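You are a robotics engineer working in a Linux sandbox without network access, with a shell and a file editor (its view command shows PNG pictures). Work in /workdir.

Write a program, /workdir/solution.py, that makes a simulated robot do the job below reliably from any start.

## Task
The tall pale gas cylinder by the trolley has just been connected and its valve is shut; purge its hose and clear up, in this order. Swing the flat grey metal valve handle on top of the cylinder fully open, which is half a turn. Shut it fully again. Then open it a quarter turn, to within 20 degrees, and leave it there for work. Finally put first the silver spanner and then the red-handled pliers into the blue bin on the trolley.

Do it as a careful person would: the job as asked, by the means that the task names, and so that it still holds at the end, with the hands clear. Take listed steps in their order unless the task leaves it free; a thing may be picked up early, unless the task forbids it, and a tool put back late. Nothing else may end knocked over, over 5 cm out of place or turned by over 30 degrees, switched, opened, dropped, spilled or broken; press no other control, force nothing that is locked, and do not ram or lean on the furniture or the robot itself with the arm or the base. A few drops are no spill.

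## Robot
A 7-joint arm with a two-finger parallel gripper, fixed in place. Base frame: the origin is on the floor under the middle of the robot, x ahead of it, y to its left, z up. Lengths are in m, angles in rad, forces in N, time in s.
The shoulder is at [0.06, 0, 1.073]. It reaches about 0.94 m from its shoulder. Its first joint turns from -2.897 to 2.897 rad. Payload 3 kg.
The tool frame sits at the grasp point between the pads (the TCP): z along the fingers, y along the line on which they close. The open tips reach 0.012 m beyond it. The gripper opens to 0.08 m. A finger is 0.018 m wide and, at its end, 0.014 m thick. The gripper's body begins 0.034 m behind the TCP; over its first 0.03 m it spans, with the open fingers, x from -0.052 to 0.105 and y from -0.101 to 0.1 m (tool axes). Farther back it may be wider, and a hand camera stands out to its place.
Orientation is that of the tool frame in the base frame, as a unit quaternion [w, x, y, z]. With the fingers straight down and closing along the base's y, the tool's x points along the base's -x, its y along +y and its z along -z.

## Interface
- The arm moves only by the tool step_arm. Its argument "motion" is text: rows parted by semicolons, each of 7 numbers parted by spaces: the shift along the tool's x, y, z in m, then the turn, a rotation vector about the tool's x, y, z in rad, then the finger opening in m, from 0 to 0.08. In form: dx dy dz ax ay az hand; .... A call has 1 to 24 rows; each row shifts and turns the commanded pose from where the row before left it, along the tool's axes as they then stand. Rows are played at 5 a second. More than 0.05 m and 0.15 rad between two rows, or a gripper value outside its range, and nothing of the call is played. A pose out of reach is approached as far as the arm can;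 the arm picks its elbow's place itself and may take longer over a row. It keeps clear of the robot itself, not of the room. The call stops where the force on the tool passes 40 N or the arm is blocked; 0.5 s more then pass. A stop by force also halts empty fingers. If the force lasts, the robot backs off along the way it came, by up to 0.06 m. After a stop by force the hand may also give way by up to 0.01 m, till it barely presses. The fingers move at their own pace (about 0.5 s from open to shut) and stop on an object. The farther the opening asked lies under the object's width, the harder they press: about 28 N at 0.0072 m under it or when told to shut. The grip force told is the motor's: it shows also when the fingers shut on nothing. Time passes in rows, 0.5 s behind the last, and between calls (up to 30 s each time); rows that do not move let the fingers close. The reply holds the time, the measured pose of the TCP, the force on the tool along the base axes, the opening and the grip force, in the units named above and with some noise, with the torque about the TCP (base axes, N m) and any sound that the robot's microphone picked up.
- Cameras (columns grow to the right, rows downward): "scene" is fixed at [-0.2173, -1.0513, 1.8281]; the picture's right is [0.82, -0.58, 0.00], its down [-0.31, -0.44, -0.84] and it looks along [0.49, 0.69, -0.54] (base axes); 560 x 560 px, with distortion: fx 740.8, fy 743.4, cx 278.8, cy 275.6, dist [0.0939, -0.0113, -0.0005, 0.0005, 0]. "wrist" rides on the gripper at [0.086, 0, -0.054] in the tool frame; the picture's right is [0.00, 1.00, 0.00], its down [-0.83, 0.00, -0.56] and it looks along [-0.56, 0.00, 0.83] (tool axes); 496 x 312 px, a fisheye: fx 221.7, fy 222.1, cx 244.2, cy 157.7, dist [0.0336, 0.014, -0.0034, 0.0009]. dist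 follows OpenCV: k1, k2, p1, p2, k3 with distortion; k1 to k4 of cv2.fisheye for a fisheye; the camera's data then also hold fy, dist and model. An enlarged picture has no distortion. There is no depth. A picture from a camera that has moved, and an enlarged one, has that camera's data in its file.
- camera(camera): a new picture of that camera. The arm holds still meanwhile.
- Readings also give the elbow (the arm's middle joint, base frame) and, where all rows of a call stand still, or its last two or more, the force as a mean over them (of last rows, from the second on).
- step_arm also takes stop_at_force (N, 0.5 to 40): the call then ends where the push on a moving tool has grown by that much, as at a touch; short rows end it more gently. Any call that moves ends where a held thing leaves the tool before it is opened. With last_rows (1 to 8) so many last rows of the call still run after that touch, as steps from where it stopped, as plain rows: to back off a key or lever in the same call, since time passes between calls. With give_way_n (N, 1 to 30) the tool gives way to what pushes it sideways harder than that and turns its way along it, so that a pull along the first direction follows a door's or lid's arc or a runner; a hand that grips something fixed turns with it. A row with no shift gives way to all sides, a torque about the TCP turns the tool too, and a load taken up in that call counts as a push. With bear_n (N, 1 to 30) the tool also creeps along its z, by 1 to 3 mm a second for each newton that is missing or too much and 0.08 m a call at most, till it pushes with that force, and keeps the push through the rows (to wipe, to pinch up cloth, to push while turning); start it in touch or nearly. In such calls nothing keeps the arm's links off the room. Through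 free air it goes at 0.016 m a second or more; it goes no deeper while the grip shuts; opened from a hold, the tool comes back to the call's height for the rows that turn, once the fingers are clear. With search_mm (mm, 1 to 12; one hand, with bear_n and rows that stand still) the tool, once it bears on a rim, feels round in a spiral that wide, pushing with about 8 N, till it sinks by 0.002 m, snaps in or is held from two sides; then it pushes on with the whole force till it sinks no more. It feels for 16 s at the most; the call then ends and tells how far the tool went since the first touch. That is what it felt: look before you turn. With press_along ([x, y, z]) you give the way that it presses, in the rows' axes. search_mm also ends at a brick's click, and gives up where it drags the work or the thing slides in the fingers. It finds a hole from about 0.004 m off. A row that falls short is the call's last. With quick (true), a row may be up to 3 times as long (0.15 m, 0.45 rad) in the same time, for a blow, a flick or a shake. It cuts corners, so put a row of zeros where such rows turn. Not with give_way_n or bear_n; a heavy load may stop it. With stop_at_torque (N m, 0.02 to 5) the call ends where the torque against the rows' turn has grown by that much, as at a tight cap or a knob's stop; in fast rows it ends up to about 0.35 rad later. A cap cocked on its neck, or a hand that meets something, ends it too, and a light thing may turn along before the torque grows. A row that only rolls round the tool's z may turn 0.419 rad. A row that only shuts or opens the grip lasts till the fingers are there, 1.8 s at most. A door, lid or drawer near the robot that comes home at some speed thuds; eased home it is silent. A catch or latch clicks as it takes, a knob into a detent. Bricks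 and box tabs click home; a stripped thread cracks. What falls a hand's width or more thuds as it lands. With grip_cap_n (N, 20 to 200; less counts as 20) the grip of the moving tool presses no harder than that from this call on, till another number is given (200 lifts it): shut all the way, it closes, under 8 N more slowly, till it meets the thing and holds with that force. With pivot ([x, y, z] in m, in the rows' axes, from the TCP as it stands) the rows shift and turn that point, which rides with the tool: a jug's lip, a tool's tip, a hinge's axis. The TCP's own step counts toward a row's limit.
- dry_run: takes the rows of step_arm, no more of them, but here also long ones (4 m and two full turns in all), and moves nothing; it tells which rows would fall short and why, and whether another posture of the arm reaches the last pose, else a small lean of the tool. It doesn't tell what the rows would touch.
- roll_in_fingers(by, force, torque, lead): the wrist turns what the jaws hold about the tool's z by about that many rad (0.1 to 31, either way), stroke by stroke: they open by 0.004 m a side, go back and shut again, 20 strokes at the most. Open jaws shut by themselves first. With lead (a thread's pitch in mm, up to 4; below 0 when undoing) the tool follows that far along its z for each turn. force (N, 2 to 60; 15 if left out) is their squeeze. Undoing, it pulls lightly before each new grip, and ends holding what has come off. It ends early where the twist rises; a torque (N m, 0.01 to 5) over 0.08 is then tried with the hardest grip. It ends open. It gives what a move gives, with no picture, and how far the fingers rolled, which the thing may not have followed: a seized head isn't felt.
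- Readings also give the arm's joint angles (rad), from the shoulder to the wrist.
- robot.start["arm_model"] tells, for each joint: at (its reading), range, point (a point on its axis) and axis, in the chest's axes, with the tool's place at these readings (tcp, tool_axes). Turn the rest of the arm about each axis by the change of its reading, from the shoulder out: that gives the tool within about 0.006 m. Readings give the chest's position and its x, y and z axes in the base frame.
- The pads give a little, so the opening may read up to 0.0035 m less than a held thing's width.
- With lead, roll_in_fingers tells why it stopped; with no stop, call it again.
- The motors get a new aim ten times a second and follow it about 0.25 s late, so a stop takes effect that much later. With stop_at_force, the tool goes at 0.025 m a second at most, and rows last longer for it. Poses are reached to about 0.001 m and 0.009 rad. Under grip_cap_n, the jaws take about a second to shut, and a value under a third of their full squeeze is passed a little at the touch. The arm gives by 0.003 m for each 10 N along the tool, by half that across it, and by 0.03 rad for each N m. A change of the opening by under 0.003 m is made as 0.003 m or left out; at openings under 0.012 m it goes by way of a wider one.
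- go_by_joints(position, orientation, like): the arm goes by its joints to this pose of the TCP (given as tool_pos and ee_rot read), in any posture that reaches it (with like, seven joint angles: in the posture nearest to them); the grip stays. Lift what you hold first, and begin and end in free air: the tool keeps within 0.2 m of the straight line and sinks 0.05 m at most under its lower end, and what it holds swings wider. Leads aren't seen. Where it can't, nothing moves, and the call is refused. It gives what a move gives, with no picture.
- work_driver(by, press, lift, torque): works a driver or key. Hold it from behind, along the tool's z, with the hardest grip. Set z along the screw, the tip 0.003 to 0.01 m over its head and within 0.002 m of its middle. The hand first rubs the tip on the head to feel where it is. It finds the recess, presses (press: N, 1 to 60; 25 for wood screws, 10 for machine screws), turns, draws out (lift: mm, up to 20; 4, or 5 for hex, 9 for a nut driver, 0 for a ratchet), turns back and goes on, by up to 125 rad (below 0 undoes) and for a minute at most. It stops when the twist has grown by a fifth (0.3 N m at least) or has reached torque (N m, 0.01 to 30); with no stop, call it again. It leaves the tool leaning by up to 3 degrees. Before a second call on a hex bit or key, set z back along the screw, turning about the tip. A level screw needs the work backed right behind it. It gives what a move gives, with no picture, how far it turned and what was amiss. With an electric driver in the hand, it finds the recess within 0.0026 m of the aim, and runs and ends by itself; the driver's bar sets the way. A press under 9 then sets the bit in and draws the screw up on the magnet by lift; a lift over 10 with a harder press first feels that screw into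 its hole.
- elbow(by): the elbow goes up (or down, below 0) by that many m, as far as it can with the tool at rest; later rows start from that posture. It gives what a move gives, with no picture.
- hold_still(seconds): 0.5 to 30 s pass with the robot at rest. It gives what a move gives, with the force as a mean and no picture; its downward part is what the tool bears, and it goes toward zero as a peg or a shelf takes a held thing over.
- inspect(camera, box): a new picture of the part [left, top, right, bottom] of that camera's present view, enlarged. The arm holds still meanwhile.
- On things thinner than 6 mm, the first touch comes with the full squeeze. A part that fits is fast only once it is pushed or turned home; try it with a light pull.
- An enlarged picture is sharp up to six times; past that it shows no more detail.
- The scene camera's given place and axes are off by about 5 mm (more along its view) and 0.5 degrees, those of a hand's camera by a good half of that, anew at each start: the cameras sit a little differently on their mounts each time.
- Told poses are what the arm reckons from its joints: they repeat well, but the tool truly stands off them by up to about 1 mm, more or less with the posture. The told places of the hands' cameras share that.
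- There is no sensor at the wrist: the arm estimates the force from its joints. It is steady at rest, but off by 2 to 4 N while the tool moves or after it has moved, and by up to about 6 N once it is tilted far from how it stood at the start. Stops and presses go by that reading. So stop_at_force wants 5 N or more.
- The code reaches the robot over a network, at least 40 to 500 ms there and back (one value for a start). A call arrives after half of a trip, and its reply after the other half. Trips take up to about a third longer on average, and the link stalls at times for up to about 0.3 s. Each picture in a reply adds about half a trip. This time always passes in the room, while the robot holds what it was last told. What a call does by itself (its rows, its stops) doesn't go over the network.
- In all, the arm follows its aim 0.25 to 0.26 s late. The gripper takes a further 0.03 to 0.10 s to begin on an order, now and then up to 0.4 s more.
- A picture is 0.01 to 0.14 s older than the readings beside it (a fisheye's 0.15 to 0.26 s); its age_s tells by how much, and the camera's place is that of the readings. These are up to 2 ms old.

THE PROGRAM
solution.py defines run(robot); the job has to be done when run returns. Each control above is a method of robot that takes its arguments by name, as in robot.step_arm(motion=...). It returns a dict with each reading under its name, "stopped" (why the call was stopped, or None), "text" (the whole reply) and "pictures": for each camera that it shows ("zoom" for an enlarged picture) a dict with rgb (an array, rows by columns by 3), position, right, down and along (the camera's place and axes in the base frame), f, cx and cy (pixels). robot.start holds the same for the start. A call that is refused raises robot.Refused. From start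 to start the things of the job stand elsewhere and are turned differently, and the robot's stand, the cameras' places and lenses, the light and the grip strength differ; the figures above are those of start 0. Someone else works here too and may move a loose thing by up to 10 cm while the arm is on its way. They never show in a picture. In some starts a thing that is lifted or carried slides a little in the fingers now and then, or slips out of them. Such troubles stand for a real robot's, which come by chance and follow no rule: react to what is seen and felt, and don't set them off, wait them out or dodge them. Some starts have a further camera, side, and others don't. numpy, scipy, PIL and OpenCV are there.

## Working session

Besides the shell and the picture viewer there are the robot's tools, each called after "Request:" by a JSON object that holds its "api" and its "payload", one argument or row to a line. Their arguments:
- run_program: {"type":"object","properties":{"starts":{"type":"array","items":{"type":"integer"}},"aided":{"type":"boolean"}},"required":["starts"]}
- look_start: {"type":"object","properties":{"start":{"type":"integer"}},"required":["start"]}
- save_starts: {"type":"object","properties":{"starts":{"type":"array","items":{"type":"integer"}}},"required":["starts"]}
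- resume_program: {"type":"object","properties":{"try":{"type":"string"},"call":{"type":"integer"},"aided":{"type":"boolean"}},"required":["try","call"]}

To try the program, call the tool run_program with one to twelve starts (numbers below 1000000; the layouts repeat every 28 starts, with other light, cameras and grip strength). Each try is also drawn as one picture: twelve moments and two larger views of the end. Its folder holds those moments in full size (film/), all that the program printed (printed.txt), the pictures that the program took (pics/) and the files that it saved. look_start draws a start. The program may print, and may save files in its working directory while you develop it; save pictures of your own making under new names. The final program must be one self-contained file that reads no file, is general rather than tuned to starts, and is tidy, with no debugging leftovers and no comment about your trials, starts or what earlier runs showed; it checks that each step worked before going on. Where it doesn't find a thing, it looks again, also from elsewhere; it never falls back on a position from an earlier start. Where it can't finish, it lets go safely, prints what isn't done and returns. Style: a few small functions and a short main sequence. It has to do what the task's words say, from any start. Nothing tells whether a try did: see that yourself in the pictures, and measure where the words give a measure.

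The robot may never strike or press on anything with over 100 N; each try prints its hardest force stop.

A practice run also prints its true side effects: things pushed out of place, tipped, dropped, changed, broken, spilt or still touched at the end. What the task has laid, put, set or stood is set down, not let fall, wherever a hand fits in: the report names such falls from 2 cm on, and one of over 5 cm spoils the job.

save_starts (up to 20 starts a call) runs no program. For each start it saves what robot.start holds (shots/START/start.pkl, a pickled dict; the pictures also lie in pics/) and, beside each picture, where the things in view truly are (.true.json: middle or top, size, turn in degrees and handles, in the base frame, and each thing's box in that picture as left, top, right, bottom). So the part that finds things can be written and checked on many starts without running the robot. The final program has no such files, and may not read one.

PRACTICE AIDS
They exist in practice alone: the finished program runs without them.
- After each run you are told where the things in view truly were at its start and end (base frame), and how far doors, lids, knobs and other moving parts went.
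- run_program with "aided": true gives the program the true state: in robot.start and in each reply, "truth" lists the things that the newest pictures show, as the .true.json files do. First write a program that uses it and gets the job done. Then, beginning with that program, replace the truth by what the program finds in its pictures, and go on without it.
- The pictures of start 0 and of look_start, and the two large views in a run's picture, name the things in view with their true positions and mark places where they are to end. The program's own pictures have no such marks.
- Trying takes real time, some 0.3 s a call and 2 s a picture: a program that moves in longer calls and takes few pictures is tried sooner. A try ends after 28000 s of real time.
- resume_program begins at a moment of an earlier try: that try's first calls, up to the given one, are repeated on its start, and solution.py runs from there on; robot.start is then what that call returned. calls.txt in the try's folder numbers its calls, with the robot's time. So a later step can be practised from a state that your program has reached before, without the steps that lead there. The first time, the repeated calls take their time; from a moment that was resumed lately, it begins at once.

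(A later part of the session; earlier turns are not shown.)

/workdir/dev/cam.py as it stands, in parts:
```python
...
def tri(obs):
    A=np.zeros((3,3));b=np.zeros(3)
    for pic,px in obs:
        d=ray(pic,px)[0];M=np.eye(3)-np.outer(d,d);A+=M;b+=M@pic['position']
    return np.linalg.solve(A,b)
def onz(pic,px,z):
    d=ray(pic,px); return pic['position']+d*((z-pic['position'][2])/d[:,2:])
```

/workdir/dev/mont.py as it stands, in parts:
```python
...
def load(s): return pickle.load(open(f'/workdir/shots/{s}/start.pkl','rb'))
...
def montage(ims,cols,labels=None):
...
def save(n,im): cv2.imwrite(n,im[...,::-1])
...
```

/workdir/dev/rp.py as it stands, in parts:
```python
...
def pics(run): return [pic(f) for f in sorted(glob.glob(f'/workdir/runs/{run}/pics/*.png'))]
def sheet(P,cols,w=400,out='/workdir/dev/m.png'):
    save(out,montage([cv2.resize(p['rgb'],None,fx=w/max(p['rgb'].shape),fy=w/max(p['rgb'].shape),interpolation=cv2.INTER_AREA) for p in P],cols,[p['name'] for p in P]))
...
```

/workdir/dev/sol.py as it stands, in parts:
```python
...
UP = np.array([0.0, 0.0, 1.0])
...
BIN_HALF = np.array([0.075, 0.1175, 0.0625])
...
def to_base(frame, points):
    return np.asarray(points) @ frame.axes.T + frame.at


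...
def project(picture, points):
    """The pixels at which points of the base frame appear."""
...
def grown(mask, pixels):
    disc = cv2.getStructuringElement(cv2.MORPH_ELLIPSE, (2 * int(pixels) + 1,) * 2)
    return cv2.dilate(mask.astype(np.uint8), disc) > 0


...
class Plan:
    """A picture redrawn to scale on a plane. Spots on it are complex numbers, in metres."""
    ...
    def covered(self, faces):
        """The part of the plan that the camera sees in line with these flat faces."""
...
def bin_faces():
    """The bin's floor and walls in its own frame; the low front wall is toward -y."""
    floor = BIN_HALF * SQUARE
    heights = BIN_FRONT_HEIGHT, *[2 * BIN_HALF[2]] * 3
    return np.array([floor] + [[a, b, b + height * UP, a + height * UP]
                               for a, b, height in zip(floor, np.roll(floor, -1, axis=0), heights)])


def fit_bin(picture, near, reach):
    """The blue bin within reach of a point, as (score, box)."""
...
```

```bash
cd /workdir; cat dev/build.sh dev/ed.py dev/dbg.py dev/t1.py dev/t3.py dev/rp.py dev/cam.py dev/mont.py dev/p1.py; ls dev runs
```

```text
#!/bin/sh
# usage: build.sh [extra.py ...]
cd /workdir; cat src/[0-9]_*.py > dev/sol.py; cat dev/sol.py "$@" > solution.py
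def sub(f,a,b,n=1):
    p='/workdir/src/'+f; s=open(p).read(); assert s.count(a)>=1,(f,a); assert n!=1 or s.count(a)==1,(f,a,s.count(a)); open(p,'w').write(s.replace(a,b))
def between(f,a,b,new):
    p='/workdir/src/'+f; s=open(p).read(); i=s.index(a); j=s.index(b,i+1) if b else len(s); open(p,'w').write(s[:i]+new+s[j:])


np.set_printoptions(precision=3, suppress=True, linewidth=200)
def logged(owner, name, fmt):
    f = owner[name] if isinstance(owner, dict) else getattr(owner, name)
    def g(*a, **k):
        r = f(*a, **k); t = fmt(r, *a)
        if t is not None: print(name, t)
        return r
    if isinstance(owner, dict): owner[name] = g
    else: setattr(owner, name, g)
import sys, io, pickle
TRUTH = {}
class Spy:
    def __init__(s, r): s.r = r; s.n = 0; s.start = r.start; s.Refused = r.Refused; s.log = []
    def __getattr__(s, k):
        def f(**kw):
            s.n += 1
            try: r = getattr(s.r, k)(**kw)
            except s.r.Refused as e:
                print('!REFUSED', s.n, k, e); raise
            for t in r.get('truth', []): TRUTH[t['name']] = t
            s.log.append((s.n, k, {a: b for a, b in r.items() if a != 'pictures'}))
            if r.get('stopped'): print('stop', s.n, str(r['stopped'])[:70], r['tool_pos'], r['wrist_force'])
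            extra = {a: b for a, b in r.items() if 'sound' in a or 'heard' in a}
            if extra: print('!', s.n, extra)
            return r
        return f
def tr(name):
    t = TRUTH.get(name)
    return '' if not t else 'true %s y%s t%s %s' % (t['centre'], t['yaw'], t['tilt'], t['foot_top_z'])
def ps(p): return '%s y%.0f' % (p.at, heading(p.axes[:, 0]) / DEG)
def gs(g): return '(%.3f %d %.0f)' % (g.hold, g.camera_side, g.lean / DEG)
logged(globals(), 'fit_tool', lambda r, plan, tool, *a: '#%d %s %.2f %s %s' % (SPY.n, tool.name, r[0], ps(r[1]), tr(tool.name)))
logged(globals(), 'fit_bin', lambda r, *a: '#%d %.2f %s %s' % (SPY.n, r[0], ps(r[1]), tr('parts bin')))
logged(globals(), 'find_clutter', lambda r, *a: [b.at for b in r])
logged(globals(), 'pick_up', lambda r, b, t, g: '! #%d %s %s %s w%.4f' % (SPY.n, t.name, gs(g), r, b.arm.width))
logged(globals(), 'prop_in_bin', lambda r, b, t, g: '! #%d %s %s' % (SPY.n, t.name, r))
logged(globals(), 'lay_down', lambda r, b, g, s: '! #%d %s' % (SPY.n, ps(s)))
def _dump(r, b, tool, picture, near, reach):
    if TRUTH: pickle.dump((tool.name, picture, near, reach, tuple(b.top), dict(TRUTH)), open('see_%03d_%s.pkl' % (SPY.n, tool.name), 'wb'))
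logged(Bench, 'see_tool', _dump)
def debug(body):
    def run(robot):
        global SPY
        SPY = Spy(robot); out = sys.stdout; sys.stdout = buf = io.StringIO()
        try: body(SPY)
        finally:
            sys.stdout = out; open('log.txt', 'w').write(buf.getvalue()); pickle.dump(SPY.log, open('log.pkl', 'wb'))
            print('; '.join(l for l in buf.getvalue().split('\n') if '!' in l or 'Not done' in l))
    return run


np.set_printoptions(precision=4, suppress=True, linewidth=200)
def logged(owner, name, fmt):
    f = owner[name] if isinstance(owner, dict) else getattr(owner, name)
    def g(*a, **k):
        r = f(*a, **k); print(name, fmt(r, *a)); return r
    if isinstance(owner, dict): owner[name] = g
    else: setattr(owner, name, g)
_rd = Arm._read
def _read(self, r):
    self.last = r
    if r.get('stopped'): print('STOP', r['stopped'], r['tool_pos'], r['wrist_force'])
    return _rd(self, r)
Arm._read = _read
logged(globals(), 'fit_wheel', lambda r, *a: '%.2f %s' % r)
logged(Valve, 'stroke', lambda r, v, by: '%.0f %.1f %.1f %.2f' % (by/DEG, r/DEG, v.angle/DEG, SC[-1]))
SC=[]
_fs=fit_spokes
def fit_spokes(*a):
    r=_fs(*a); SC.append(r[0]); return r
def run(robot):
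    arm = Arm(robot)
    pic = robot.start['pictures']['wrist']
    _, b = fit_bin(pic, arm.pose.at, 0.7); _, t = fit_trolley(pic, b)
    class B: bearing = arm.chain.bearing(t.at)
    arm.go(overlooking(B.bearing)); arm.look(t.at + .1*UP, .47); arm.look(b.at, .22)
    purge_hose(arm, B)
_grip = Arm.grip
def grip(self, opening, **k):
    if self.opening == 0 and self.pose.at[2] < 1.1:
        self.look_wide(); print('before release #%d' % SPY.n, ps(self.pose), tr('spanner'), tr('pliers'))
    return _grip(self, opening, **k)
Arm.grip = grip
def inhand(b):
    t = max((TRUTH[n] for n in ('spanner', 'pliers')), key=lambda t: t['centre'][2])
    return '! grip %.0f tilt %s dist %.3f' % (SPY.log[-2][2]['grasp_force'], t['tilt'], np.linalg.norm(to_frame(b.arm.pose, t['centre'])[::2]))
logged(Bench, 'see_bin', lambda r, b, *a: None if b.arm.opening else inhand(b))
@debug
def run(robot):
    arm = Arm(robot); bench = Bench(arm)
    for t, o in ((SPANNER, [PLIERS]), (PLIERS, [])):
        stow(bench, t, o); arm.look(bench.bin.at, .16); arm.go(overlooking(bench.bearing)); arm.look(bench.bin.at, .16)
    print('!', tr('spanner'), tr('pliers'))
import json,glob,cv2,numpy as np,sys
sys.path.insert(0,'/workdir/dev')
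from mont import *
def pic(f):
    d=json.load(open(f[:-4]+'.json')); d['rgb']=cv2.imread(f)[...,::-1].copy(); d['name']=f.split('/')[-1][:-4]; d['position']=np.array(d['position']); return d
def pics(run): return [pic(f) for f in sorted(glob.glob(f'/workdir/runs/{run}/pics/*.png'))]
def sheet(P,cols,w=400,out='/workdir/dev/m.png'):
    save(out,montage([cv2.resize(p['rgb'],None,fx=w/max(p['rgb'].shape),fy=w/max(p['rgb'].shape),interpolation=cv2.INTER_AREA) for p in P],cols,[p['name'] for p in P]))
if __name__=='__main__':
    P=pics(sys.argv[1]); print([p['name'] for p in P])
    sheet(eval('P['+sys.argv[2]+']'),int(sys.argv[3]),int(sys.argv[4]) if len(sys.argv)>4 else 400)
import numpy as np, cv2
def project(pic,P):
    P=np.asarray(P,float)-pic['position']
    x,y,z=P@np.asarray(pic['right']),P@np.asarray(pic['down']),P@np.asarray(pic['along'])
    k=pic.get('dist'); m=pic.get('model')
    if m=='fisheye':
        r=np.hypot(x,y)+1e-12; t=np.arctan2(r,z)
        s=t*(1+k[0]*t**2+k[1]*t**4+k[2]*t**6+k[3]*t**8)/r
        u,v=x*s,y*s
    else:
        z=np.where(z>1e-3,z,1e-3); u,v=x/z,y/z
        if k is not None:
            r2=np.minimum(u*u+v*v,6); s=1+k[0]*r2+k[1]*r2**2+k[4]*r2**3
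            u,v=u*s+2*k[2]*u*v+k[3]*(r2+2*u*u),v*s+k[2]*(r2+2*v*v)+2*k[3]*u*v
    return np.stack([pic['cx']+pic['f']*u,pic['cy']+pic.get('fy',pic['f'])*v],-1)
def ray(pic,px):
    px=np.asarray(px,float).reshape(-1,1,2)
    K=np.array([[pic['f'],0,pic['cx']],[0,pic.get('fy',pic['f']),pic['cy']],[0,0,1]])
    if pic.get('model')=='fisheye': n=cv2.fisheye.undistortPoints(px,K,np.asarray(pic['dist'],float))
    else: n=cv2.undistortPoints(px,K,np.asarray(pic.get('dist',np.zeros(5)),float))
    n=n.reshape(-1,2)
    d=n[:,:1]*np.asarray(pic['right'])+n[:,1:]*np.asarray(pic['down'])+np.asarray(pic['along'])
    return d/np.linalg.norm(d,axis=1,keepdims=True)
def Rz(a): return np.array([[np.cos(a),-np.sin(a),0],[np.sin(a),np.cos(a),0],[0,0,1]])
def room(s):
    from mont import truth
    s=s%28
    yaw=0 if s in (0,1,6,22,24,27) else 90 if s in (3,4,25) else 45
    v=np.array(truth(s)['gas cylinder valve']['centre']); v[2]=0
    return Rz(np.radians(yaw)),v
def inroom(pic,s):
    R,v=room(s); p=dict(pic)
    p['position']=R.T@(np.asarray(pic['position'])-v)
    for k in ('right','down','along'): p[k]=R.T@np.asarray(pic[k])
    return p
def ortho(pic,x0,x1,y0,y1,z,res):
    X,Y=np.meshgrid(np.arange(x0,x1,res),np.arange(y1,y0,-res))
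    uv=project(pic,np.stack([X,Y,np.full_like(X,z)],-1)).astype(np.float32)
    return cv2.remap(pic['rgb'],uv[...,0],uv[...,1],cv2.INTER_LINEAR)
def tri(obs):
    A=np.zeros((3,3));b=np.zeros(3)
    for pic,px in obs:
        d=ray(pic,px)[0];M=np.eye(3)-np.outer(d,d);A+=M;b+=M@pic['position']
    return np.linalg.solve(A,b)
def onz(pic,px,z):
    d=ray(pic,px); return pic['position']+d*((z-pic['position'][2])/d[:,2:])
import pickle, cv2, numpy as np, json, sys, os
def load(s): return pickle.load(open(f'/workdir/shots/{s}/start.pkl','rb'))
def truth(s):
    T={}
    for c in ('scene','wrist','side'):
        p=f'/workdir/shots/{s}/pics/000_{c}.true.json'
        if os.path.exists(p):
            for t in json.load(open(p))['things']:
                T.setdefault(t['name'],t).setdefault('cams',[]).append(c)
    return T
def montage(ims,cols,labels=None):
    h=max(i.shape[0] for i in ims); w=max(i.shape[1] for i in ims)
    rows=(len(ims)+cols-1)//cols
    M=np.zeros((rows*h,cols*w,3),np.uint8)
    for k,i in enumerate(ims):
        if i.ndim==2: i=np.dstack([i]*3)
        i=np.ascontiguousarray(i).copy()
        if labels: 
            cv2.putText(i,str(labels[k]),(4,18),0,0.6,(0,0,0),3); cv2.putText(i,str(labels[k]),(4,18),0,0.6,(255,255,0),1)
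        M[k//cols*h:k//cols*h+i.shape[0],k%cols*w:k%cols*w+i.shape[1]]=i
    return M
def save(n,im): cv2.imwrite(n,im[...,::-1])
if __name__=='__main__':
    for s in range(40):
        d=load(s);T=truth(s)
        print(s,'tool',d['tool_pos'],'chest',d['chest position'],'scene',d['pictures']['scene']['position'], 'side',d['pictures'].get('side',{}).get('position'))
        for n,t in T.items(): print('    ',n,t['centre'],t.get('size'),t.get('yaw'),t.get('foot_top_z'),t.get('shut_open'),t.get('axis'),t['cams'])
    for a in range(0,28,12):
        ss=list(range(a,min(a+12,36)))
        save(f'dev/scene{a}.png',montage([load(s)['pictures']['scene']['rgb'] for s in ss],4,ss))
from rp import *
from cam import room
import sol,time; from sol import *
np.set_printoptions(precision=2,suppress=True,linewidth=200)
class R: pass
def mk(s):
    r=R(); r.start=load(s); a=Arm(r); T=truth(s); B=Bench.__new__(Bench); B.arm=a
    def bx(n,half):
        A=turn(UP,T[n]['yaw']*DEG); c=np.array(T[n]['centre'])+(n=='pliers')*.01*A[:,1]; c[2]=.849+half[2]; return Box(c,A,half)
    B.bin=bx('parts bin',BIN_HALF); p=r.start['pictures']['wrist']; B.top=fit_trolley(p,B.bin)[1]; B.clutter=find_clutter(p,B.top,B.bin)
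    B.lying={t.name:bx(t.name,t.half) for t in (SPANNER,PLIERS)}
    Rr,o=room(s)
    W=[Box(Rr@np.array(c)+o,Rr,np.array(h)) for c,h in (((.751,-.194,1),(.5,.5,2)),((0,1.65,1),(2,.5,2)),((-.51,0,1),(.1,.6,2)))]
    return B,W
def real(B,W,t,g,ly):
    ch=B.arm.chain; pick=grasp_pose(g,ly); q=ch.from_above(pick); hand,links,axes=ch.forward(q)
    wrist = [links[5], links[5] + 0.08 * axes[5], *to_base(hand, [-0.14 * UP, -0.22 * UP])]
    H=to_base(pick,hand_points(g.width+.022))
    return '(%.3f %d %d) obst %.3f wall %.3f'%(g.hold,g.camera_side,round(g.lean/DEG),clearance(H,B.obstacles(t)),min(clearance(H,W),clearance(wrist,W,.055)))
if __name__=='__main__':
  for s in range(28):
    B,W=mk(s)
    for t in (SPANNER,PLIERS):
        ly=B.lying[t.name]; c,g=best_end_grasp(B,t,ly)
        if c>.29:
            t0=time.time(); c2,g2=best_free_grasp(B,t,ly); c3,b=best_free_spot(B,t,g2)
            print(s,len(B.clutter),t.name[:2],'%.2f'%c,real(B,W,t,g,ly),'| %.2f'%c2,real(B,W,t,g2,ly),'| %.2f'%c3,'%.1fs'%(time.time()-t0))
        del B.lying[t.name]
dev:
build.sh
cam.py
dbg.py
ed.py
fit.py
kin.py
m.png
mk.sh
mont.py
p1.py
pk.py
room.png
rp.py
scene0.png
scene12.png
scene24.png
side.png
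sol.py
t1.py
t2.py
t3.py
v1.py
w1.py
wrist.png
x1.py
x2.py
x3.py
x4.py
x5.py
x6.py
xlib.py

runs:
003_start5
004_start5
005_start7
006_start7
007_start5
007_start7
008_start7
009_start7
010_start2
010_start4
011_start13
011_start23
011_start25
011_start4
012_start28
012_start29
012_start31
012_start33
012_start34
012_start35
012_start36
012_start37
012_start38
012_start39
012_start40
012_start42
013_start18
013_start2
013_start5
013_start8
014_start0
014_start1
014_start18
014_start3
014_start4
014_start7
```

```bash
cd /workdir/dev; python -c "
from mont import *
ims=[];lab=[]
for s,c in ((3,'scene'),(7,'side'),(10,'side'),(12,'side'),(14,'scene'),(4,'scene')):
    p=load(s)['pictures'][c]; ims.append(p['rgb']); lab.append(f'{s}{c}'); print(s,c,p['position'],p['rgb'].shape, load(s)['chest position'])
save('m.png',montage(ims,3,lab))
"; cat ../runs/014_start4/log.txt | cut -c1-250; cat ../runs/014_start3/log.txt | cut -c1-250
```

```text
3 scene [ 1.1657 -0.2824  1.6555] (560, 560, 3) [-0.0001, 0.0002, 1.0729]
7 side [0.3365 0.7339 2.115 ] (456, 576, 3) [0.0001, -0.0, 1.073]
10 side [ 0.6588 -1.0324  1.6098] (456, 576, 3) [-0.0, -0.0002, 1.0729]
12 side [0.5658 0.4507 2.2974] (456, 576, 3) [0.0001, 0.0001, 1.0731]
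14 scene [0.4079 0.8196 2.0908] (560, 560, 3) [-0.0001, 0.0001, 1.0729]
4 scene [9.6050e-01 1.0000e-04 2.1125e+00] (560, 560, 3) [0.0001, 0.0001, 1.073]
fit_bin #3 0.92 [0.198 0.573 0.911] y63 true [0.19, 0.572, 0.911] y64.0 t0 [0.849, 0.974]
fit_bin #6 0.94 [0.194 0.571 0.911] y63 true [0.19, 0.572, 0.911] y64.0 t0 [0.849, 0.974]
find_clutter [array([0.381, 0.59 , 0.883])]
fit_tool #6 spanner 0.57 [0.427 0.49  0.853] y-143 true [0.42, 0.49, 0.853] y-143.0 t1 [0.847, 0.858]
fit_tool #8 spanner 0.61 [0.423 0.489 0.853] y-143 true [0.42, 0.49, 0.853] y-143.0 t1 [0.847, 0.858]
fit_tool #8 pliers 0.63 [0.35  0.345 0.857] y179 true [0.349, 0.356, 0.857] y-180.0 t1 [0.847, 0.866]
fit_tool #10 pliers 0.69 [0.352 0.346 0.857] y-180 true [0.349, 0.356, 0.857] y-180.0 t1 [0.847, 0.866]
fit_tool #17 spanner 0.50 [0.418 0.487 0.853] y-143 true [0.42, 0.49, 0.853] y-143.0 t1 [0.847, 0.858]
fit_tool #20 spanner 0.43 [0.428 0.496 0.853] y-144 true [0.42, 0.49, 0.853] y-143.0 t1 [0.847, 0.858]
stop 24 stopped in row 3: the force on the tool changed by as much as was aske [0.4083, 0.4818, 0.8634] [-0.3, 1.3, 0.1]
pick_up ! #27 spanner (0.024 -1 -20) True w0.0130
before release #35 [-0.031  0.411  0.865] y45 true [-0.042, 0.402, 0.853] y46.0 t1 [0.847, 0.858] true [0.349, 0.356, 0.857] y180.0 t1 [0.847, 0.866]
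lay_down ! #36 [-0.048  0.394  0.853] y45
fit_bin #40 0.94 [0.195 0.57  0.911] y63 true [0.19, 0.572, 0.911] y64.0 t0 [0.849, 0.974]
find_clutter [array([0.382, 0.589, 0.883])]
fit_tool #40 spanner 0.60 [-0.037  0.396  0.853] y45 true [-0.042, 0.402, 0.853] y46.0 t1 [0.847, 0.858]
fit_tool #42 spanner 0.75 [-0.038  0.397  0.853] y45 true [-0.042, 0.402, 0.853] y46.0 t1 [0.847, 0.858]
fit_tool #42 pliers 0.63 [0.35  0.345 0.857] y179 true [0.349, 0.356, 0.857] y180.0 t1 [0.847, 0.866]
fit_tool #44 pliers 0.69 [0.352 0.345 0.857] y-180 true [0.349, 0.356, 0.857] y180.0 t1 [0.847, 0.866]
!REFUSED 48 go_by_joints it found no way there; nothing moved
!REFUSED 50 go_by_joints it found no way there; nothing moved
!REFUSED 1 go_by_joints it found no way there; nothing moved
!REFUSED 2 go_by_joints it found no way there; nothing moved
```

View /workdir/dev/m.png

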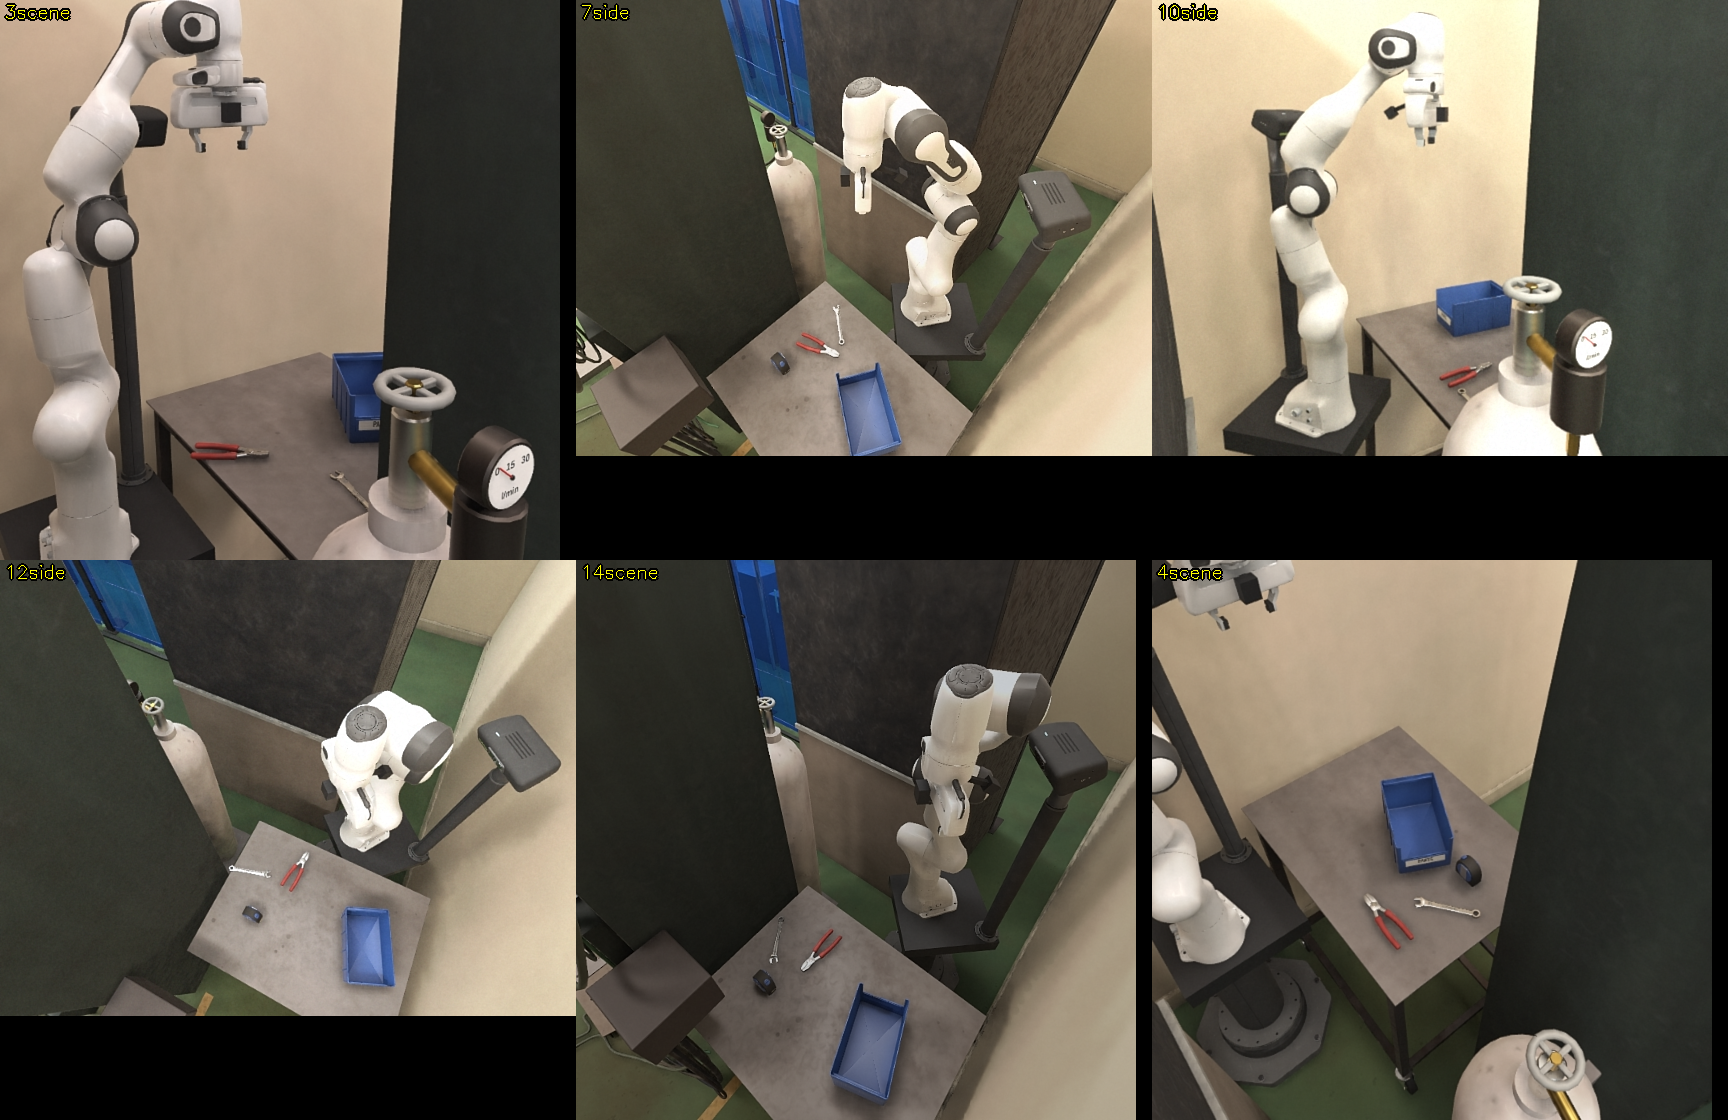

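```bash
cd /workdir/dev; python -c "
from mont import *
from cam import *
np.set_printoptions(precision=3,suppress=True)
P={k:load(s)['pictures'][c] for k,(s,c) in dict(a=(3,'scene'),b=(7,'side'),c=(10,'side'),d=(12,'side'),e=(14,'scene'),f=(4,'scene')).items()}
for p in P.values(): p['position']=np.array(p['position'])
print('foot',tri([(P['a'],(134,472)),(P['b'],(400,344)),(P['d'],(419,292)),(P['e'],(411,372)),(P['f'],(84,293))]))
print('top',tri([(P['b'],(479,193)),(P['d'],(523,185)),(P['e'],(494,185)),(P['a'],(120,108)),(P['c'],(125,112))]))
for b,d,e in zip([(1018,175),(1063,170),(1091,213),(1050,222)],[(478,722),(523,715),(560,762),(520,780)],[(1030,727),(1075,722),(1108,762),(1065,772)]):
    print(onz(P['b'],(b[0]-576,b[1]),1.54),onz(P['d'],(d[0],d[1]-560),1.54),onz(P['e'],(e[0]-576,e[1]-560),1.54))
for s in (3,4,25,31,0,2): print(s,load(s)['joint angles'],load(s)['tool_pos'])
print(load(3)['arm_model'])
"; cat ../runs/014_start4/calls.txt | tail -8 | cut -c1-400
```

```text
foot [-0.174  0.164  0.739]
top [-0.125  0.165  1.596]
[[-0.101  0.035  1.54 ]] [[-0.105  0.053  1.54 ]] [[-0.131 -0.007  1.54 ]]
[[-0.225  0.018  1.54 ]] [[-0.222  0.072  1.54 ]] [[-0.25  -0.014  1.54 ]]
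[[-0.223  0.18   1.54 ]] [[-0.216  0.221  1.54 ]] [[-0.242  0.156  1.54 ]]
[[-0.119  0.207  1.54 ]] [[-0.101  0.232  1.54 ]] [[-0.134  0.179  1.54 ]]
3 [0.99, -0.094, 0.609, 0.798, 0.082, 2.423, 1.651] [0.0103, 0.3352, 1.5293]
4 [1.257, -0.087, 0.367, 0.806, 0.049, 2.417, 1.656] [0.0189, 0.3352, 1.5297]
25 [1.838, -0.049, -0.024, 0.763, -0.002, 2.428, 1.813] [-0.0213, 0.3346, 1.5297]
31 [0.813, -0.234, 0.077, 0.983, 0.028, 2.393, 0.908] [0.2364, 0.2385, 1.5296]
0 [-1.033, -0.173, -0.213, 0.909, -0.056, 2.398, -1.286] [0.1347, -0.307, 1.5299]
2 [0.398, -0.278, 0.066, 1.026, 0.028, 2.391, 0.482] [0.3061, 0.1383, 1.5299]
{'at': [0.9889, -0.09442, 0.60895, 0.79796, 0.08255, 2.42217, 1.65195], 'range': [[-2.86234, 2.86234], [-1.72788, 1.72788], [-2.86234, 2.86234], [0.10472, 3.03687], [-2.86234, 2.86234], [-0.57596, 3.12414], [-3.64774, 2.07694]], 'point': [[0.06, 0.0, 0.0], [0.06, 0.0, 0.0], [0.0436, -0.0249, 0.3146], [0.0412, 0.0573, 0.321], [0.018, 0.2482, 0.6635], [0.018, 0.2482, 0.6635], [0.0103, 0.3356, 0.5562]], 'axis': [[0.0, 0.0, 1.0], [-0.8354, 0.5496, 0.0], [-0.0518, -0.0787, 0.9955], [-0.9982, -0.0249, -0.0539], [-0.057, 0.6586, 0.7504], [-0.9962, -0.0869, 0.0006], [-0.0004, -0.0028, -1.0]], 'slides': [False, False, False, False, False, False, False], 'tcp': [0.0103, 0.3353, 0.4562], 'tool_axes': [[-1.0, -0.0059, 0.0004], [-0.0059, 1.0, -0.0028], [-0.0004, -0.0028, -1.0]]}
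41 95.8 s hold_still
42 95.9 s inspect
43 101.2 s hold_still
44 101.3 s inspect
45 104.9 s step_arm
46 107.5 s go_by_joints
47 110.1 s go_by_joints
48 112.3 s go_by_joints
```

```bash
cd /workdir/dev; python -c "
from rp import *
import re
out=[]
for run in ('013_start2','013_start5','013_start8','014_start0','014_start7','014_start18'):
    log=open(f'../runs/{run}/log.txt').read()
    ns=[int(x) for x in re.findall(r'prop_in_bin ! #(\d+)',log)]
    P=pics(run); 
    calls=[l.split() for l in open(f'../runs/{run}/calls.txt')]
    pc=[int(c[0]) for c in calls if c[3] in ('inspect','camera')]
    P=[p for p in P if not p['name'].startswith('000')]
    print(run,ns,len(P),len(pc))
    i=max(k for k,c in enumerate(pc) if c<ns[0])
    out+=P[i:i+3]+P[-1:]
sheet(out,4,420)
"; cat ../runs/014_start1/log.txt | cut -c1-200 | head -60
```

```text
013_start2 [91, 130] 29 29
013_start5 [39, 111] 23 23
013_start8 [73, 113] 24 24
014_start0 [60, 100] 24 24
014_start7 [39, 110] 23 23
014_start18 [60, 100] 23 23
fit_bin #3 0.95 [ 0.531 -0.1    0.911] y-4 true [0.536, -0.096, 0.911] y-4.0 t0 [0.849, 0.974]
fit_bin #6 0.95 [ 0.535 -0.099  0.911] y-4 true [0.536, -0.096, 0.911] y-4.0 t0 [0.849, 0.974]
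find_clutter [array([ 0.678, -0.337,  0.883])]
fit_tool #6 spanner 0.47 [ 0.572 -0.406  0.853] y-59 true [0.574, -0.401, 0.853] y-59.0 t1 [0.847, 0.858]
fit_tool #8 spanner 0.68 [ 0.574 -0.406  0.853] y-60 true [0.574, -0.401, 0.853] y-59.0 t1 [0.847, 0.858]
fit_tool #8 pliers 0.59 [ 0.392 -0.329  0.857] y-58 true [0.386, -0.329, 0.857] y-58.0 t1 [0.847, 0.866]
fit_tool #10 pliers 0.69 [ 0.392 -0.328  0.857] y-58 true [0.386, -0.329, 0.857] y-58.0 t1 [0.847, 0.866]
fit_tool #17 spanner 0.70 [ 0.575 -0.401  0.853] y-60 true [0.574, -0.401, 0.853] y-59.0 t1 [0.847, 0.858]
fit_tool #20 spanner 0.66 [ 0.574 -0.401  0.853] y-60 true [0.574, -0.401, 0.853] y-59.0 t1 [0.847, 0.858]
stop 24 stopped in row 3: the force on the tool changed by as much as was aske [0.5472, -0.355, 0.8642] [0.6, 2.2, -0.3]
pick_up ! #27 spanner (-0.052 -1 32) True w0.0119
fit_bin #32 0.87 [ 0.536 -0.1    0.911] y-4 true [0.536, -0.096, 0.911] y-4.0 t0 [0.849, 0.974]
see_bin ! grip 37 tilt 44 dist 0.055
stop 34 stopped in row 17: the held thing left the tool; the commanded pose is [0.5827, -0.1613, 1.0313] [0.1, 1.2, 2.6]
before release #36 [ 0.583 -0.161  1.031] y176 true [0.564, -0.161, 0.924] y173.0 t54 [0.851, 0.997] true [0.386, -0.329, 0.857] y-58.0 t1 [0.847, 0.866]
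prop_in_bin ! #37 spanner False
fit_bin #41 0.94 [ 0.535 -0.1    0.911] y-4 true [0.536, -0.096, 0.911] y-4.0 t0 [0.849, 0.974]
find_clutter [array([ 0.678, -0.337,  0.883])]
fit_tool #41 spanner 0.27 [ 0.386 -0.319  0.853] y-59 true [0.564, -0.161, 0.924] y173.0 t54 [0.851, 0.997]
fit_tool #41 pliers 0.59 [ 0.392 -0.329  0.857] y-58 true [0.386, -0.329, 0.857] y-58.0 t1 [0.847, 0.866]
fit_tool #43 pliers 0.70 [ 0.392 -0.329  0.857] y-58 true [0.386, -0.329, 0.857] y-58.0 t1 [0.847, 0.866]
fit_bin #47 0.60 [ 0.53  -0.093  0.911] y-7 true [0.536, -0.096, 0.911] y-4.0 t0 [0.849, 0.974]
fit_tool #47 spanner 0.37 [ 0.477 -0.314  0.853] y21 true [0.564, -0.161, 0.924] y173.0 t54 [0.851, 0.997]
fit_tool #49 spanner 0.24 [ 0.476 -0.313  0.853] y21 true [0.564, -0.161, 0.924] y173.0 t54 [0.851, 0.997]
fit_tool #49 pliers 0.00 [ 0.07  -0.669  0.857] y-26 true [0.386, -0.329, 0.857] y-58.0 t1 [0.847, 0.866]
fit_bin #53 0.62 [ 0.541 -0.094  0.911] y-3 true [0.536, -0.096, 0.911] y-4.0 t0 [0.849, 0.974]
fit_tool #53 spanner 0.30 [0.503 0.101 0.853] y-173 true [0.564, -0.161, 0.924] y173.0 t54 [0.851, 0.997]
fit_tool #53 pliers 0.35 [ 0.4   -0.319  0.857] y-65 true [0.386, -0.329, 0.857] y-58.0 t1 [0.847, 0.866]
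fit_tool #55 pliers 0.37 [ 0.405 -0.314  0.857] y-60 true [0.386, -0.329, 0.857] y-58.0 t1 [0.847, 0.866]
fit_bin #59 0.94 [ 0.537 -0.093  0.911] y-3 true [0.536, -0.096, 0.911] y-4.0 t0 [0.849, 0.974]
fit_tool #59 spanner 0.28 [ 0.766 -0.473  0.853] y171 true [0.564, -0.161, 0.924] y173.0 t54 [0.851, 0.997]
fit_tool #59 pliers 0.50 [ 0.396 -0.319  0.857] y-62 true [0.386, -0.329, 0.857] y-58.0 t1 [0.847, 0.866]
fit_tool #61 pliers 0.62 [ 0.395 -0.322  0.857] y-59 true [0.386, -0.329, 0.857] y-58.0 t1 [0.847, 0.866]
fit_bin #65 0.90 [ 0.538 -0.095  0.911] y-3 true [0.536, -0.096, 0.911] y-4.0 t0 [0.849, 0.974]
fit_tool #65 spanner 0.28 [ 0.423 -0.312  0.853] y-81 true [0.564, -0.161, 0.924] y173.0 t54 [0.851, 0.997]
fit_tool #65 pliers 0.40 [ 0.397 -0.322  0.857] y-60 true [0.386, -0.329, 0.857] y-58.0 t1 [0.847, 0.866]
fit_tool #67 pliers 0.44 [ 0.393 -0.319  0.857] y-59 true [0.386, -0.329, 0.857] y-58.0 t1 [0.847, 0.866]
fit_bin #70 0.94 [ 0.535 -0.1    0.911] y-4 true [0.536, -0.096, 0.911] y-4.0 t0 [0.849, 0.974]
find_clutter [array([ 0.677, -0.337,  0.883])]
fit_tool #70 spanner 0.28 [ 0.386 -0.318  0.853] y-60 true [0.564, -0.161, 0.924] y173.0 t54 [0.851, 0.997]
fit_tool #70 pliers 0.59 [ 0.392 -0.329  0.857] y-58 true [0.386, -0.329, 0.857] y-58.0 t1 [0.847, 0.866]
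fit_tool #72 pliers 0.70 [ 0.392 -0.329  0.857] y-58 true [0.386, -0.329, 0.857] y-58.0 t1 [0.847, 0.866]
fit_bin #76 0.60 [ 0.529 -0.093  0.911] y-7 true [0.536, -0.096, 0.911] y-4.0 t0 [0.849, 0.974]
fit_tool #76 spanner 0.37 [ 0.477 -0.315  0.853] y21 true [0.564, -0.161, 0.924] y173.0 t54 [0.851, 0.997]
fit_tool #78 spanner 0.24 [ 0.477 -0.314  0.853] y21 true [0.564, -0.161, 0.924] y173.0 t54 [0.851, 0.997]
fit_tool #78 pliers 0.00 [ 0.069 -0.669  0.857] y-26 true [0.386, -0.329, 0.857] y-58.0 t1 [0.847, 0.866]
fit_bin #82 0.62 [ 0.54  -0.093  0.911] y-3 true [0.536, -0.096, 0.911] y-4.0 t0 [0.849, 0.974]
fit_tool #82 spanner 0.31 [0.5   0.102 0.853] y-173 true [0.564, -0.161, 0.924] y173.0 t54 [0.851, 0.997]
fit_tool #82 pliers 0.37 [ 0.401 -0.319  0.857] y-64 true [0.386, -0.329, 0.857] y-58.0 t1 [0.847, 0.866]
fit_tool #84 pliers 0.37 [ 0.404 -0.312  0.857] y-59 true [0.386, -0.329, 0.857] y-58.0 t1 [0.847, 0.866]
fit_bin #88 0.94 [ 0.537 -0.094  0.911] y-3 true [0.536, -0.096, 0.911] y-4.0 t0 [0.849, 0.974]
fit_tool #88 spanner 0.27 [ 0.766 -0.473  0.853] y170 true [0.564, -0.161, 0.924] y173.0 t54 [0.851, 0.997]
fit_tool #88 pliers 0.50 [ 0.397 -0.318  0.857] y-62 true [0.386, -0.329, 0.857] y-58.0 t1 [0.847, 0.866]
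fit_tool #90 pliers 0.61 [ 0.395 -0.322  0.857] y-59 true [0.386, -0.329, 0.857] y-58.0 t1 [0.847, 0.866]
```

View /workdir/dev/m.png

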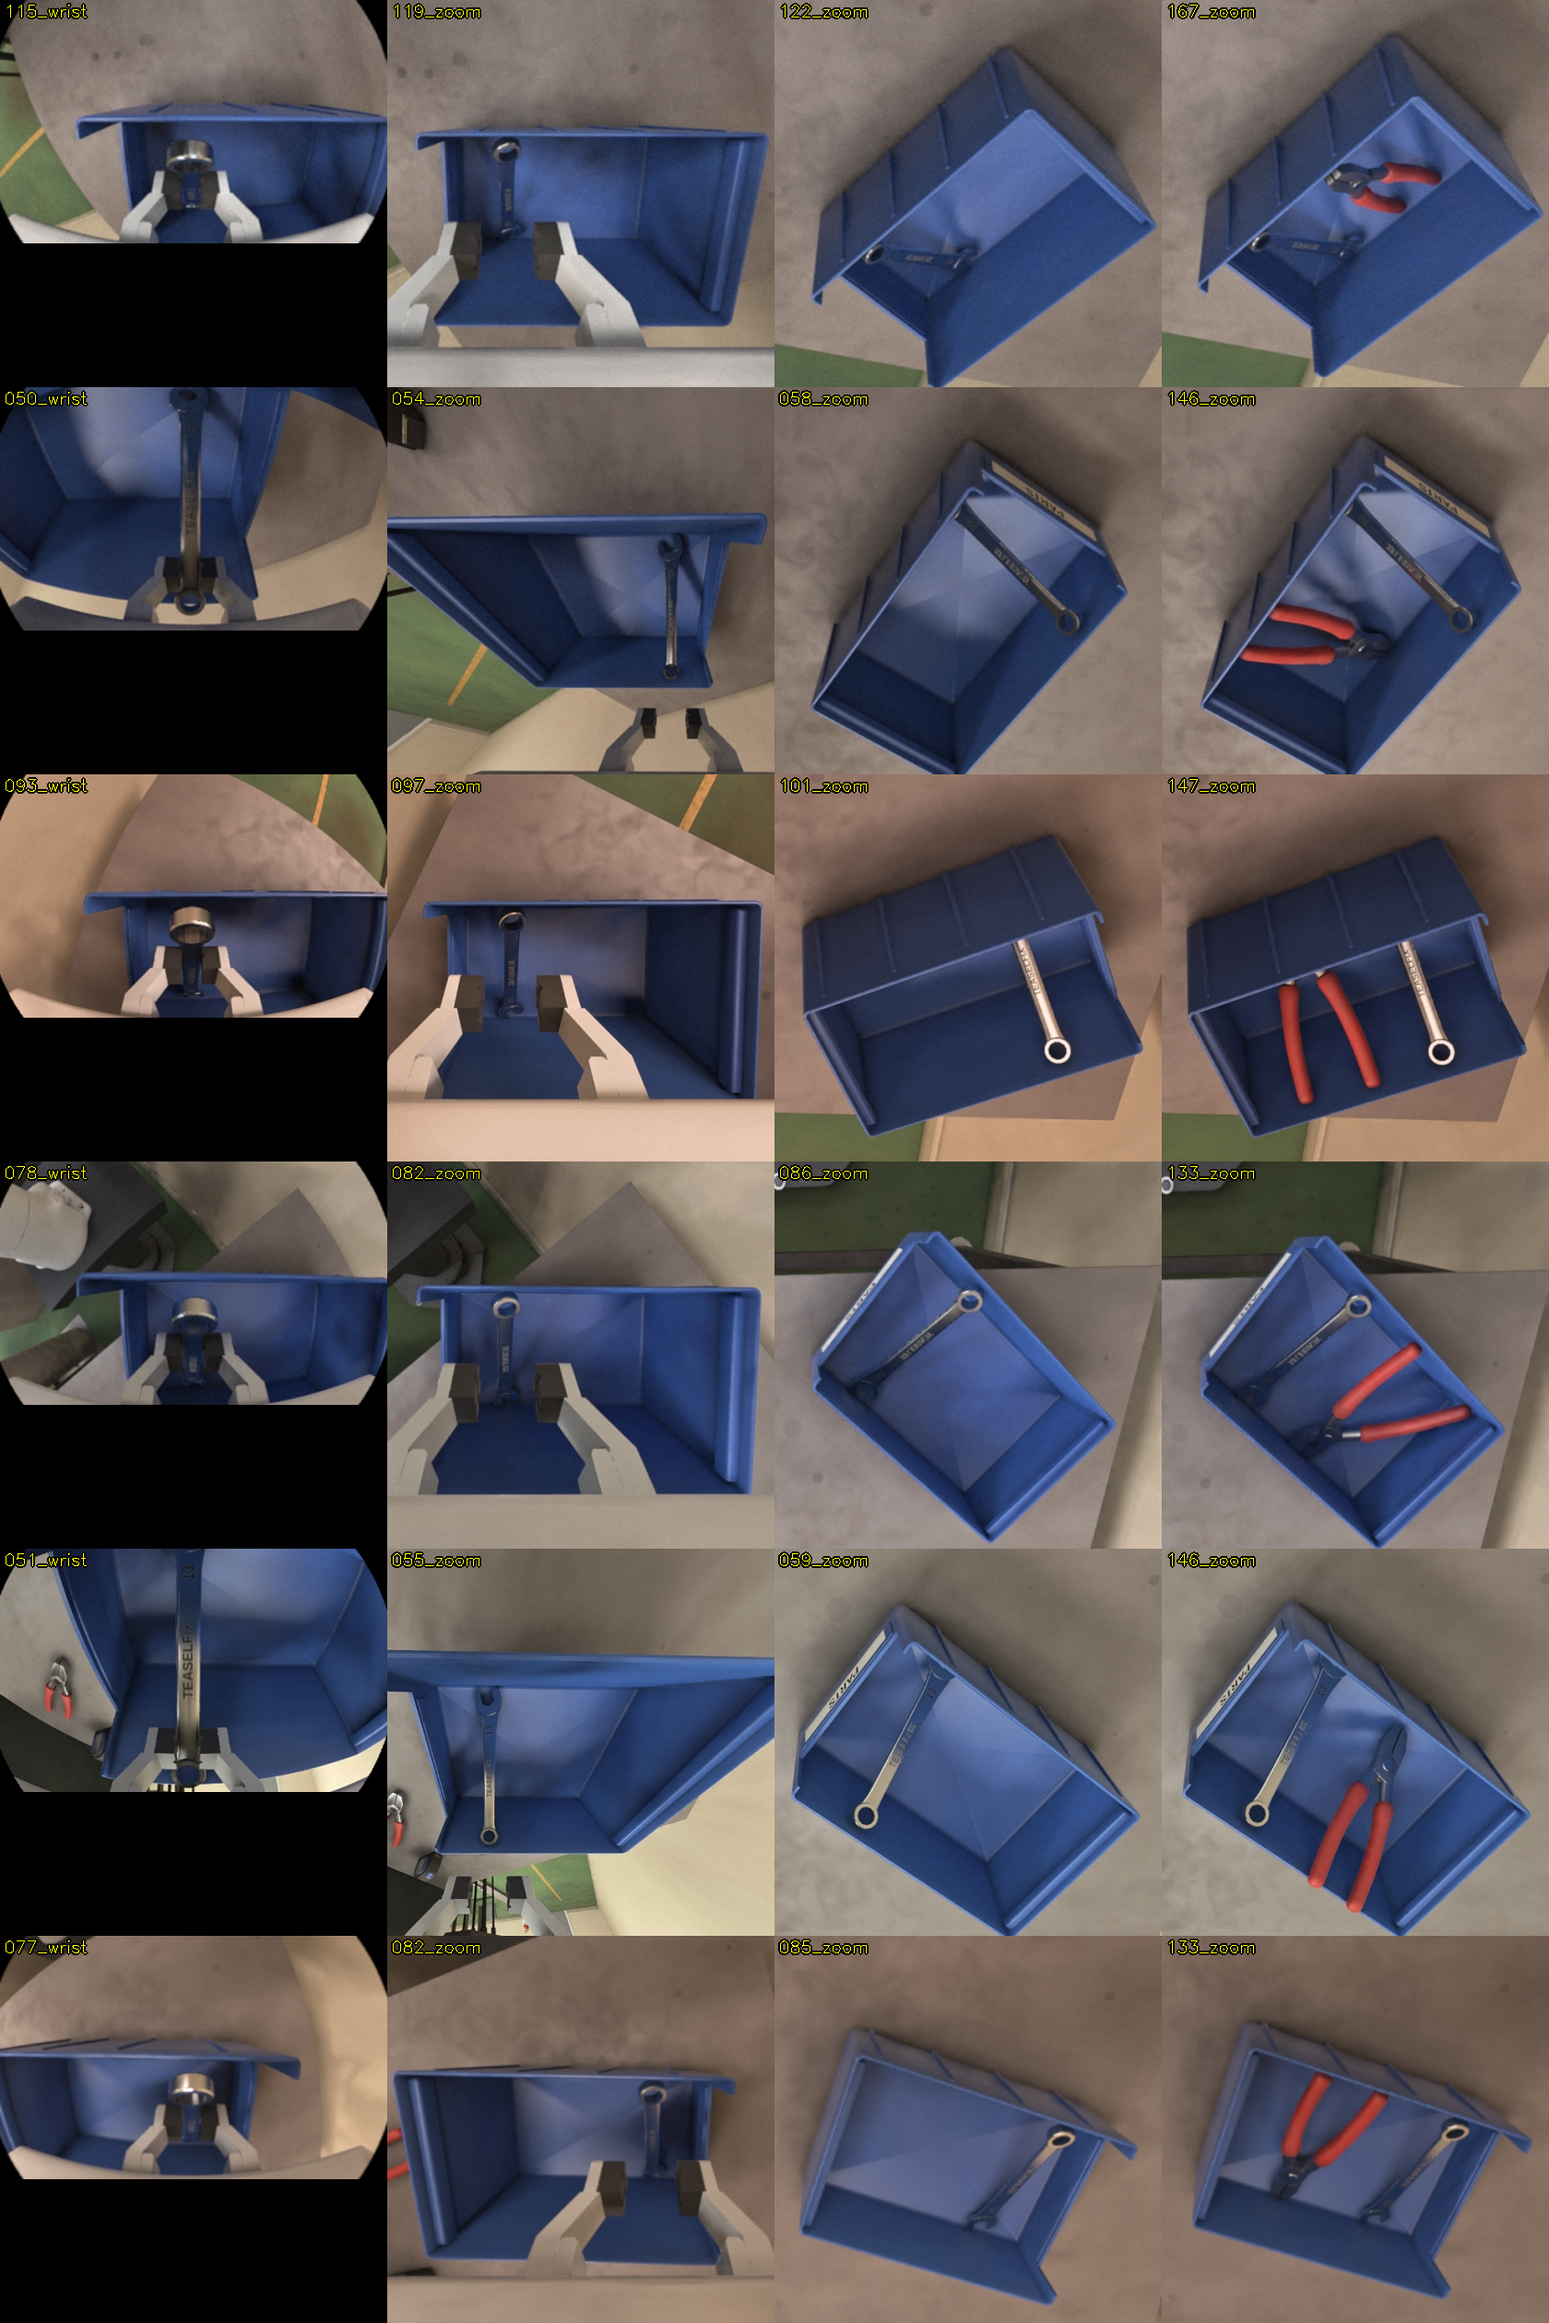

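```bash
cd /workdir/dev; ./build.sh; cat > b1.py <<'E'
from rp import *
import sol,pickle,re; from sol import *
def content(picture,box,tool):
    plan=Plan(picture,box.at,0.22,0.001)
    faces=to_base(box,bin_faces())
    inside=plan.covered(faces)&plan.covered(faces[:1]+2*BIN_HALF[2]*UP)&~plan.covered(faces[1:2])&plan.seen
    inside=~grown(~inside,8)
    r,g,b=cv2.blur(plan.rgb,(3,3)).transpose(2,0,1)+5
    tint=np.log(2*b/(r+g))
    dip=cv2.morphologyEx(tint,cv2.MORPH_BLACKHAT,np.ones((21,21)))
    return plan,inside,tint,dip
ims=[];lab=[]
for run in ('013_start2','013_start5','013_start8','014_start0','014_start7','014_start18','014_start1','014_start4'):
    L=pickle.load(open(f'../runs/{run}/log.pkl','rb'))
    P=[p for p in pics(run) if not p['name'].startswith('000')]
    R=[l for l in L if l[1] in('inspect','camera')]
    T={}
    for p,(n,k,r) in zip(P,R):
        for t in r.get('truth',[]): T[t['name']]=t
        if r['tool_pos'][2]<1.15 or 'parts bin' not in T: continue
        c=np.array(T['parts bin']['centre']); px=project(p,c)
        if not((px>60).all() and (px<np.array(p['rgb'].shape[1::-1])-60).all()): continue
        s,b=fit_bin(p,c,.05)
        if s<.8: continue
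        plan,inside,tint,dip=content(p,b,None)
        isin=[np.linalg.norm(np.array(T[x]['centre'])[:2]-c[:2])<.1 for x in('spanner','pliers')]
        med=np.median(tint[inside])
        print(run,p['name'],'f%.0f'%p['f'],np.array(isin)*1,'med %.2f'%med,'nonblue',(inside&~plan.blue).sum(),'half',(inside&(tint<.5*med)).sum(),'dip',[int((inside&(dip>x)).sum()) for x in(.2,.3,.4)],'rel',(inside&(dip>.4*(dip+tint))).sum(),'red',(inside&plan.red).sum())
E
python b1.py
```

```text
Traceback (most recent call last):
  File "/workdir/dev/b1.py", line 20, in <module>
    if r['tool_pos'][2]<1.15 or 'parts bin' not in T: continue
       ~^^^^^^^^^^^^
KeyError: 'tool_pos'
```

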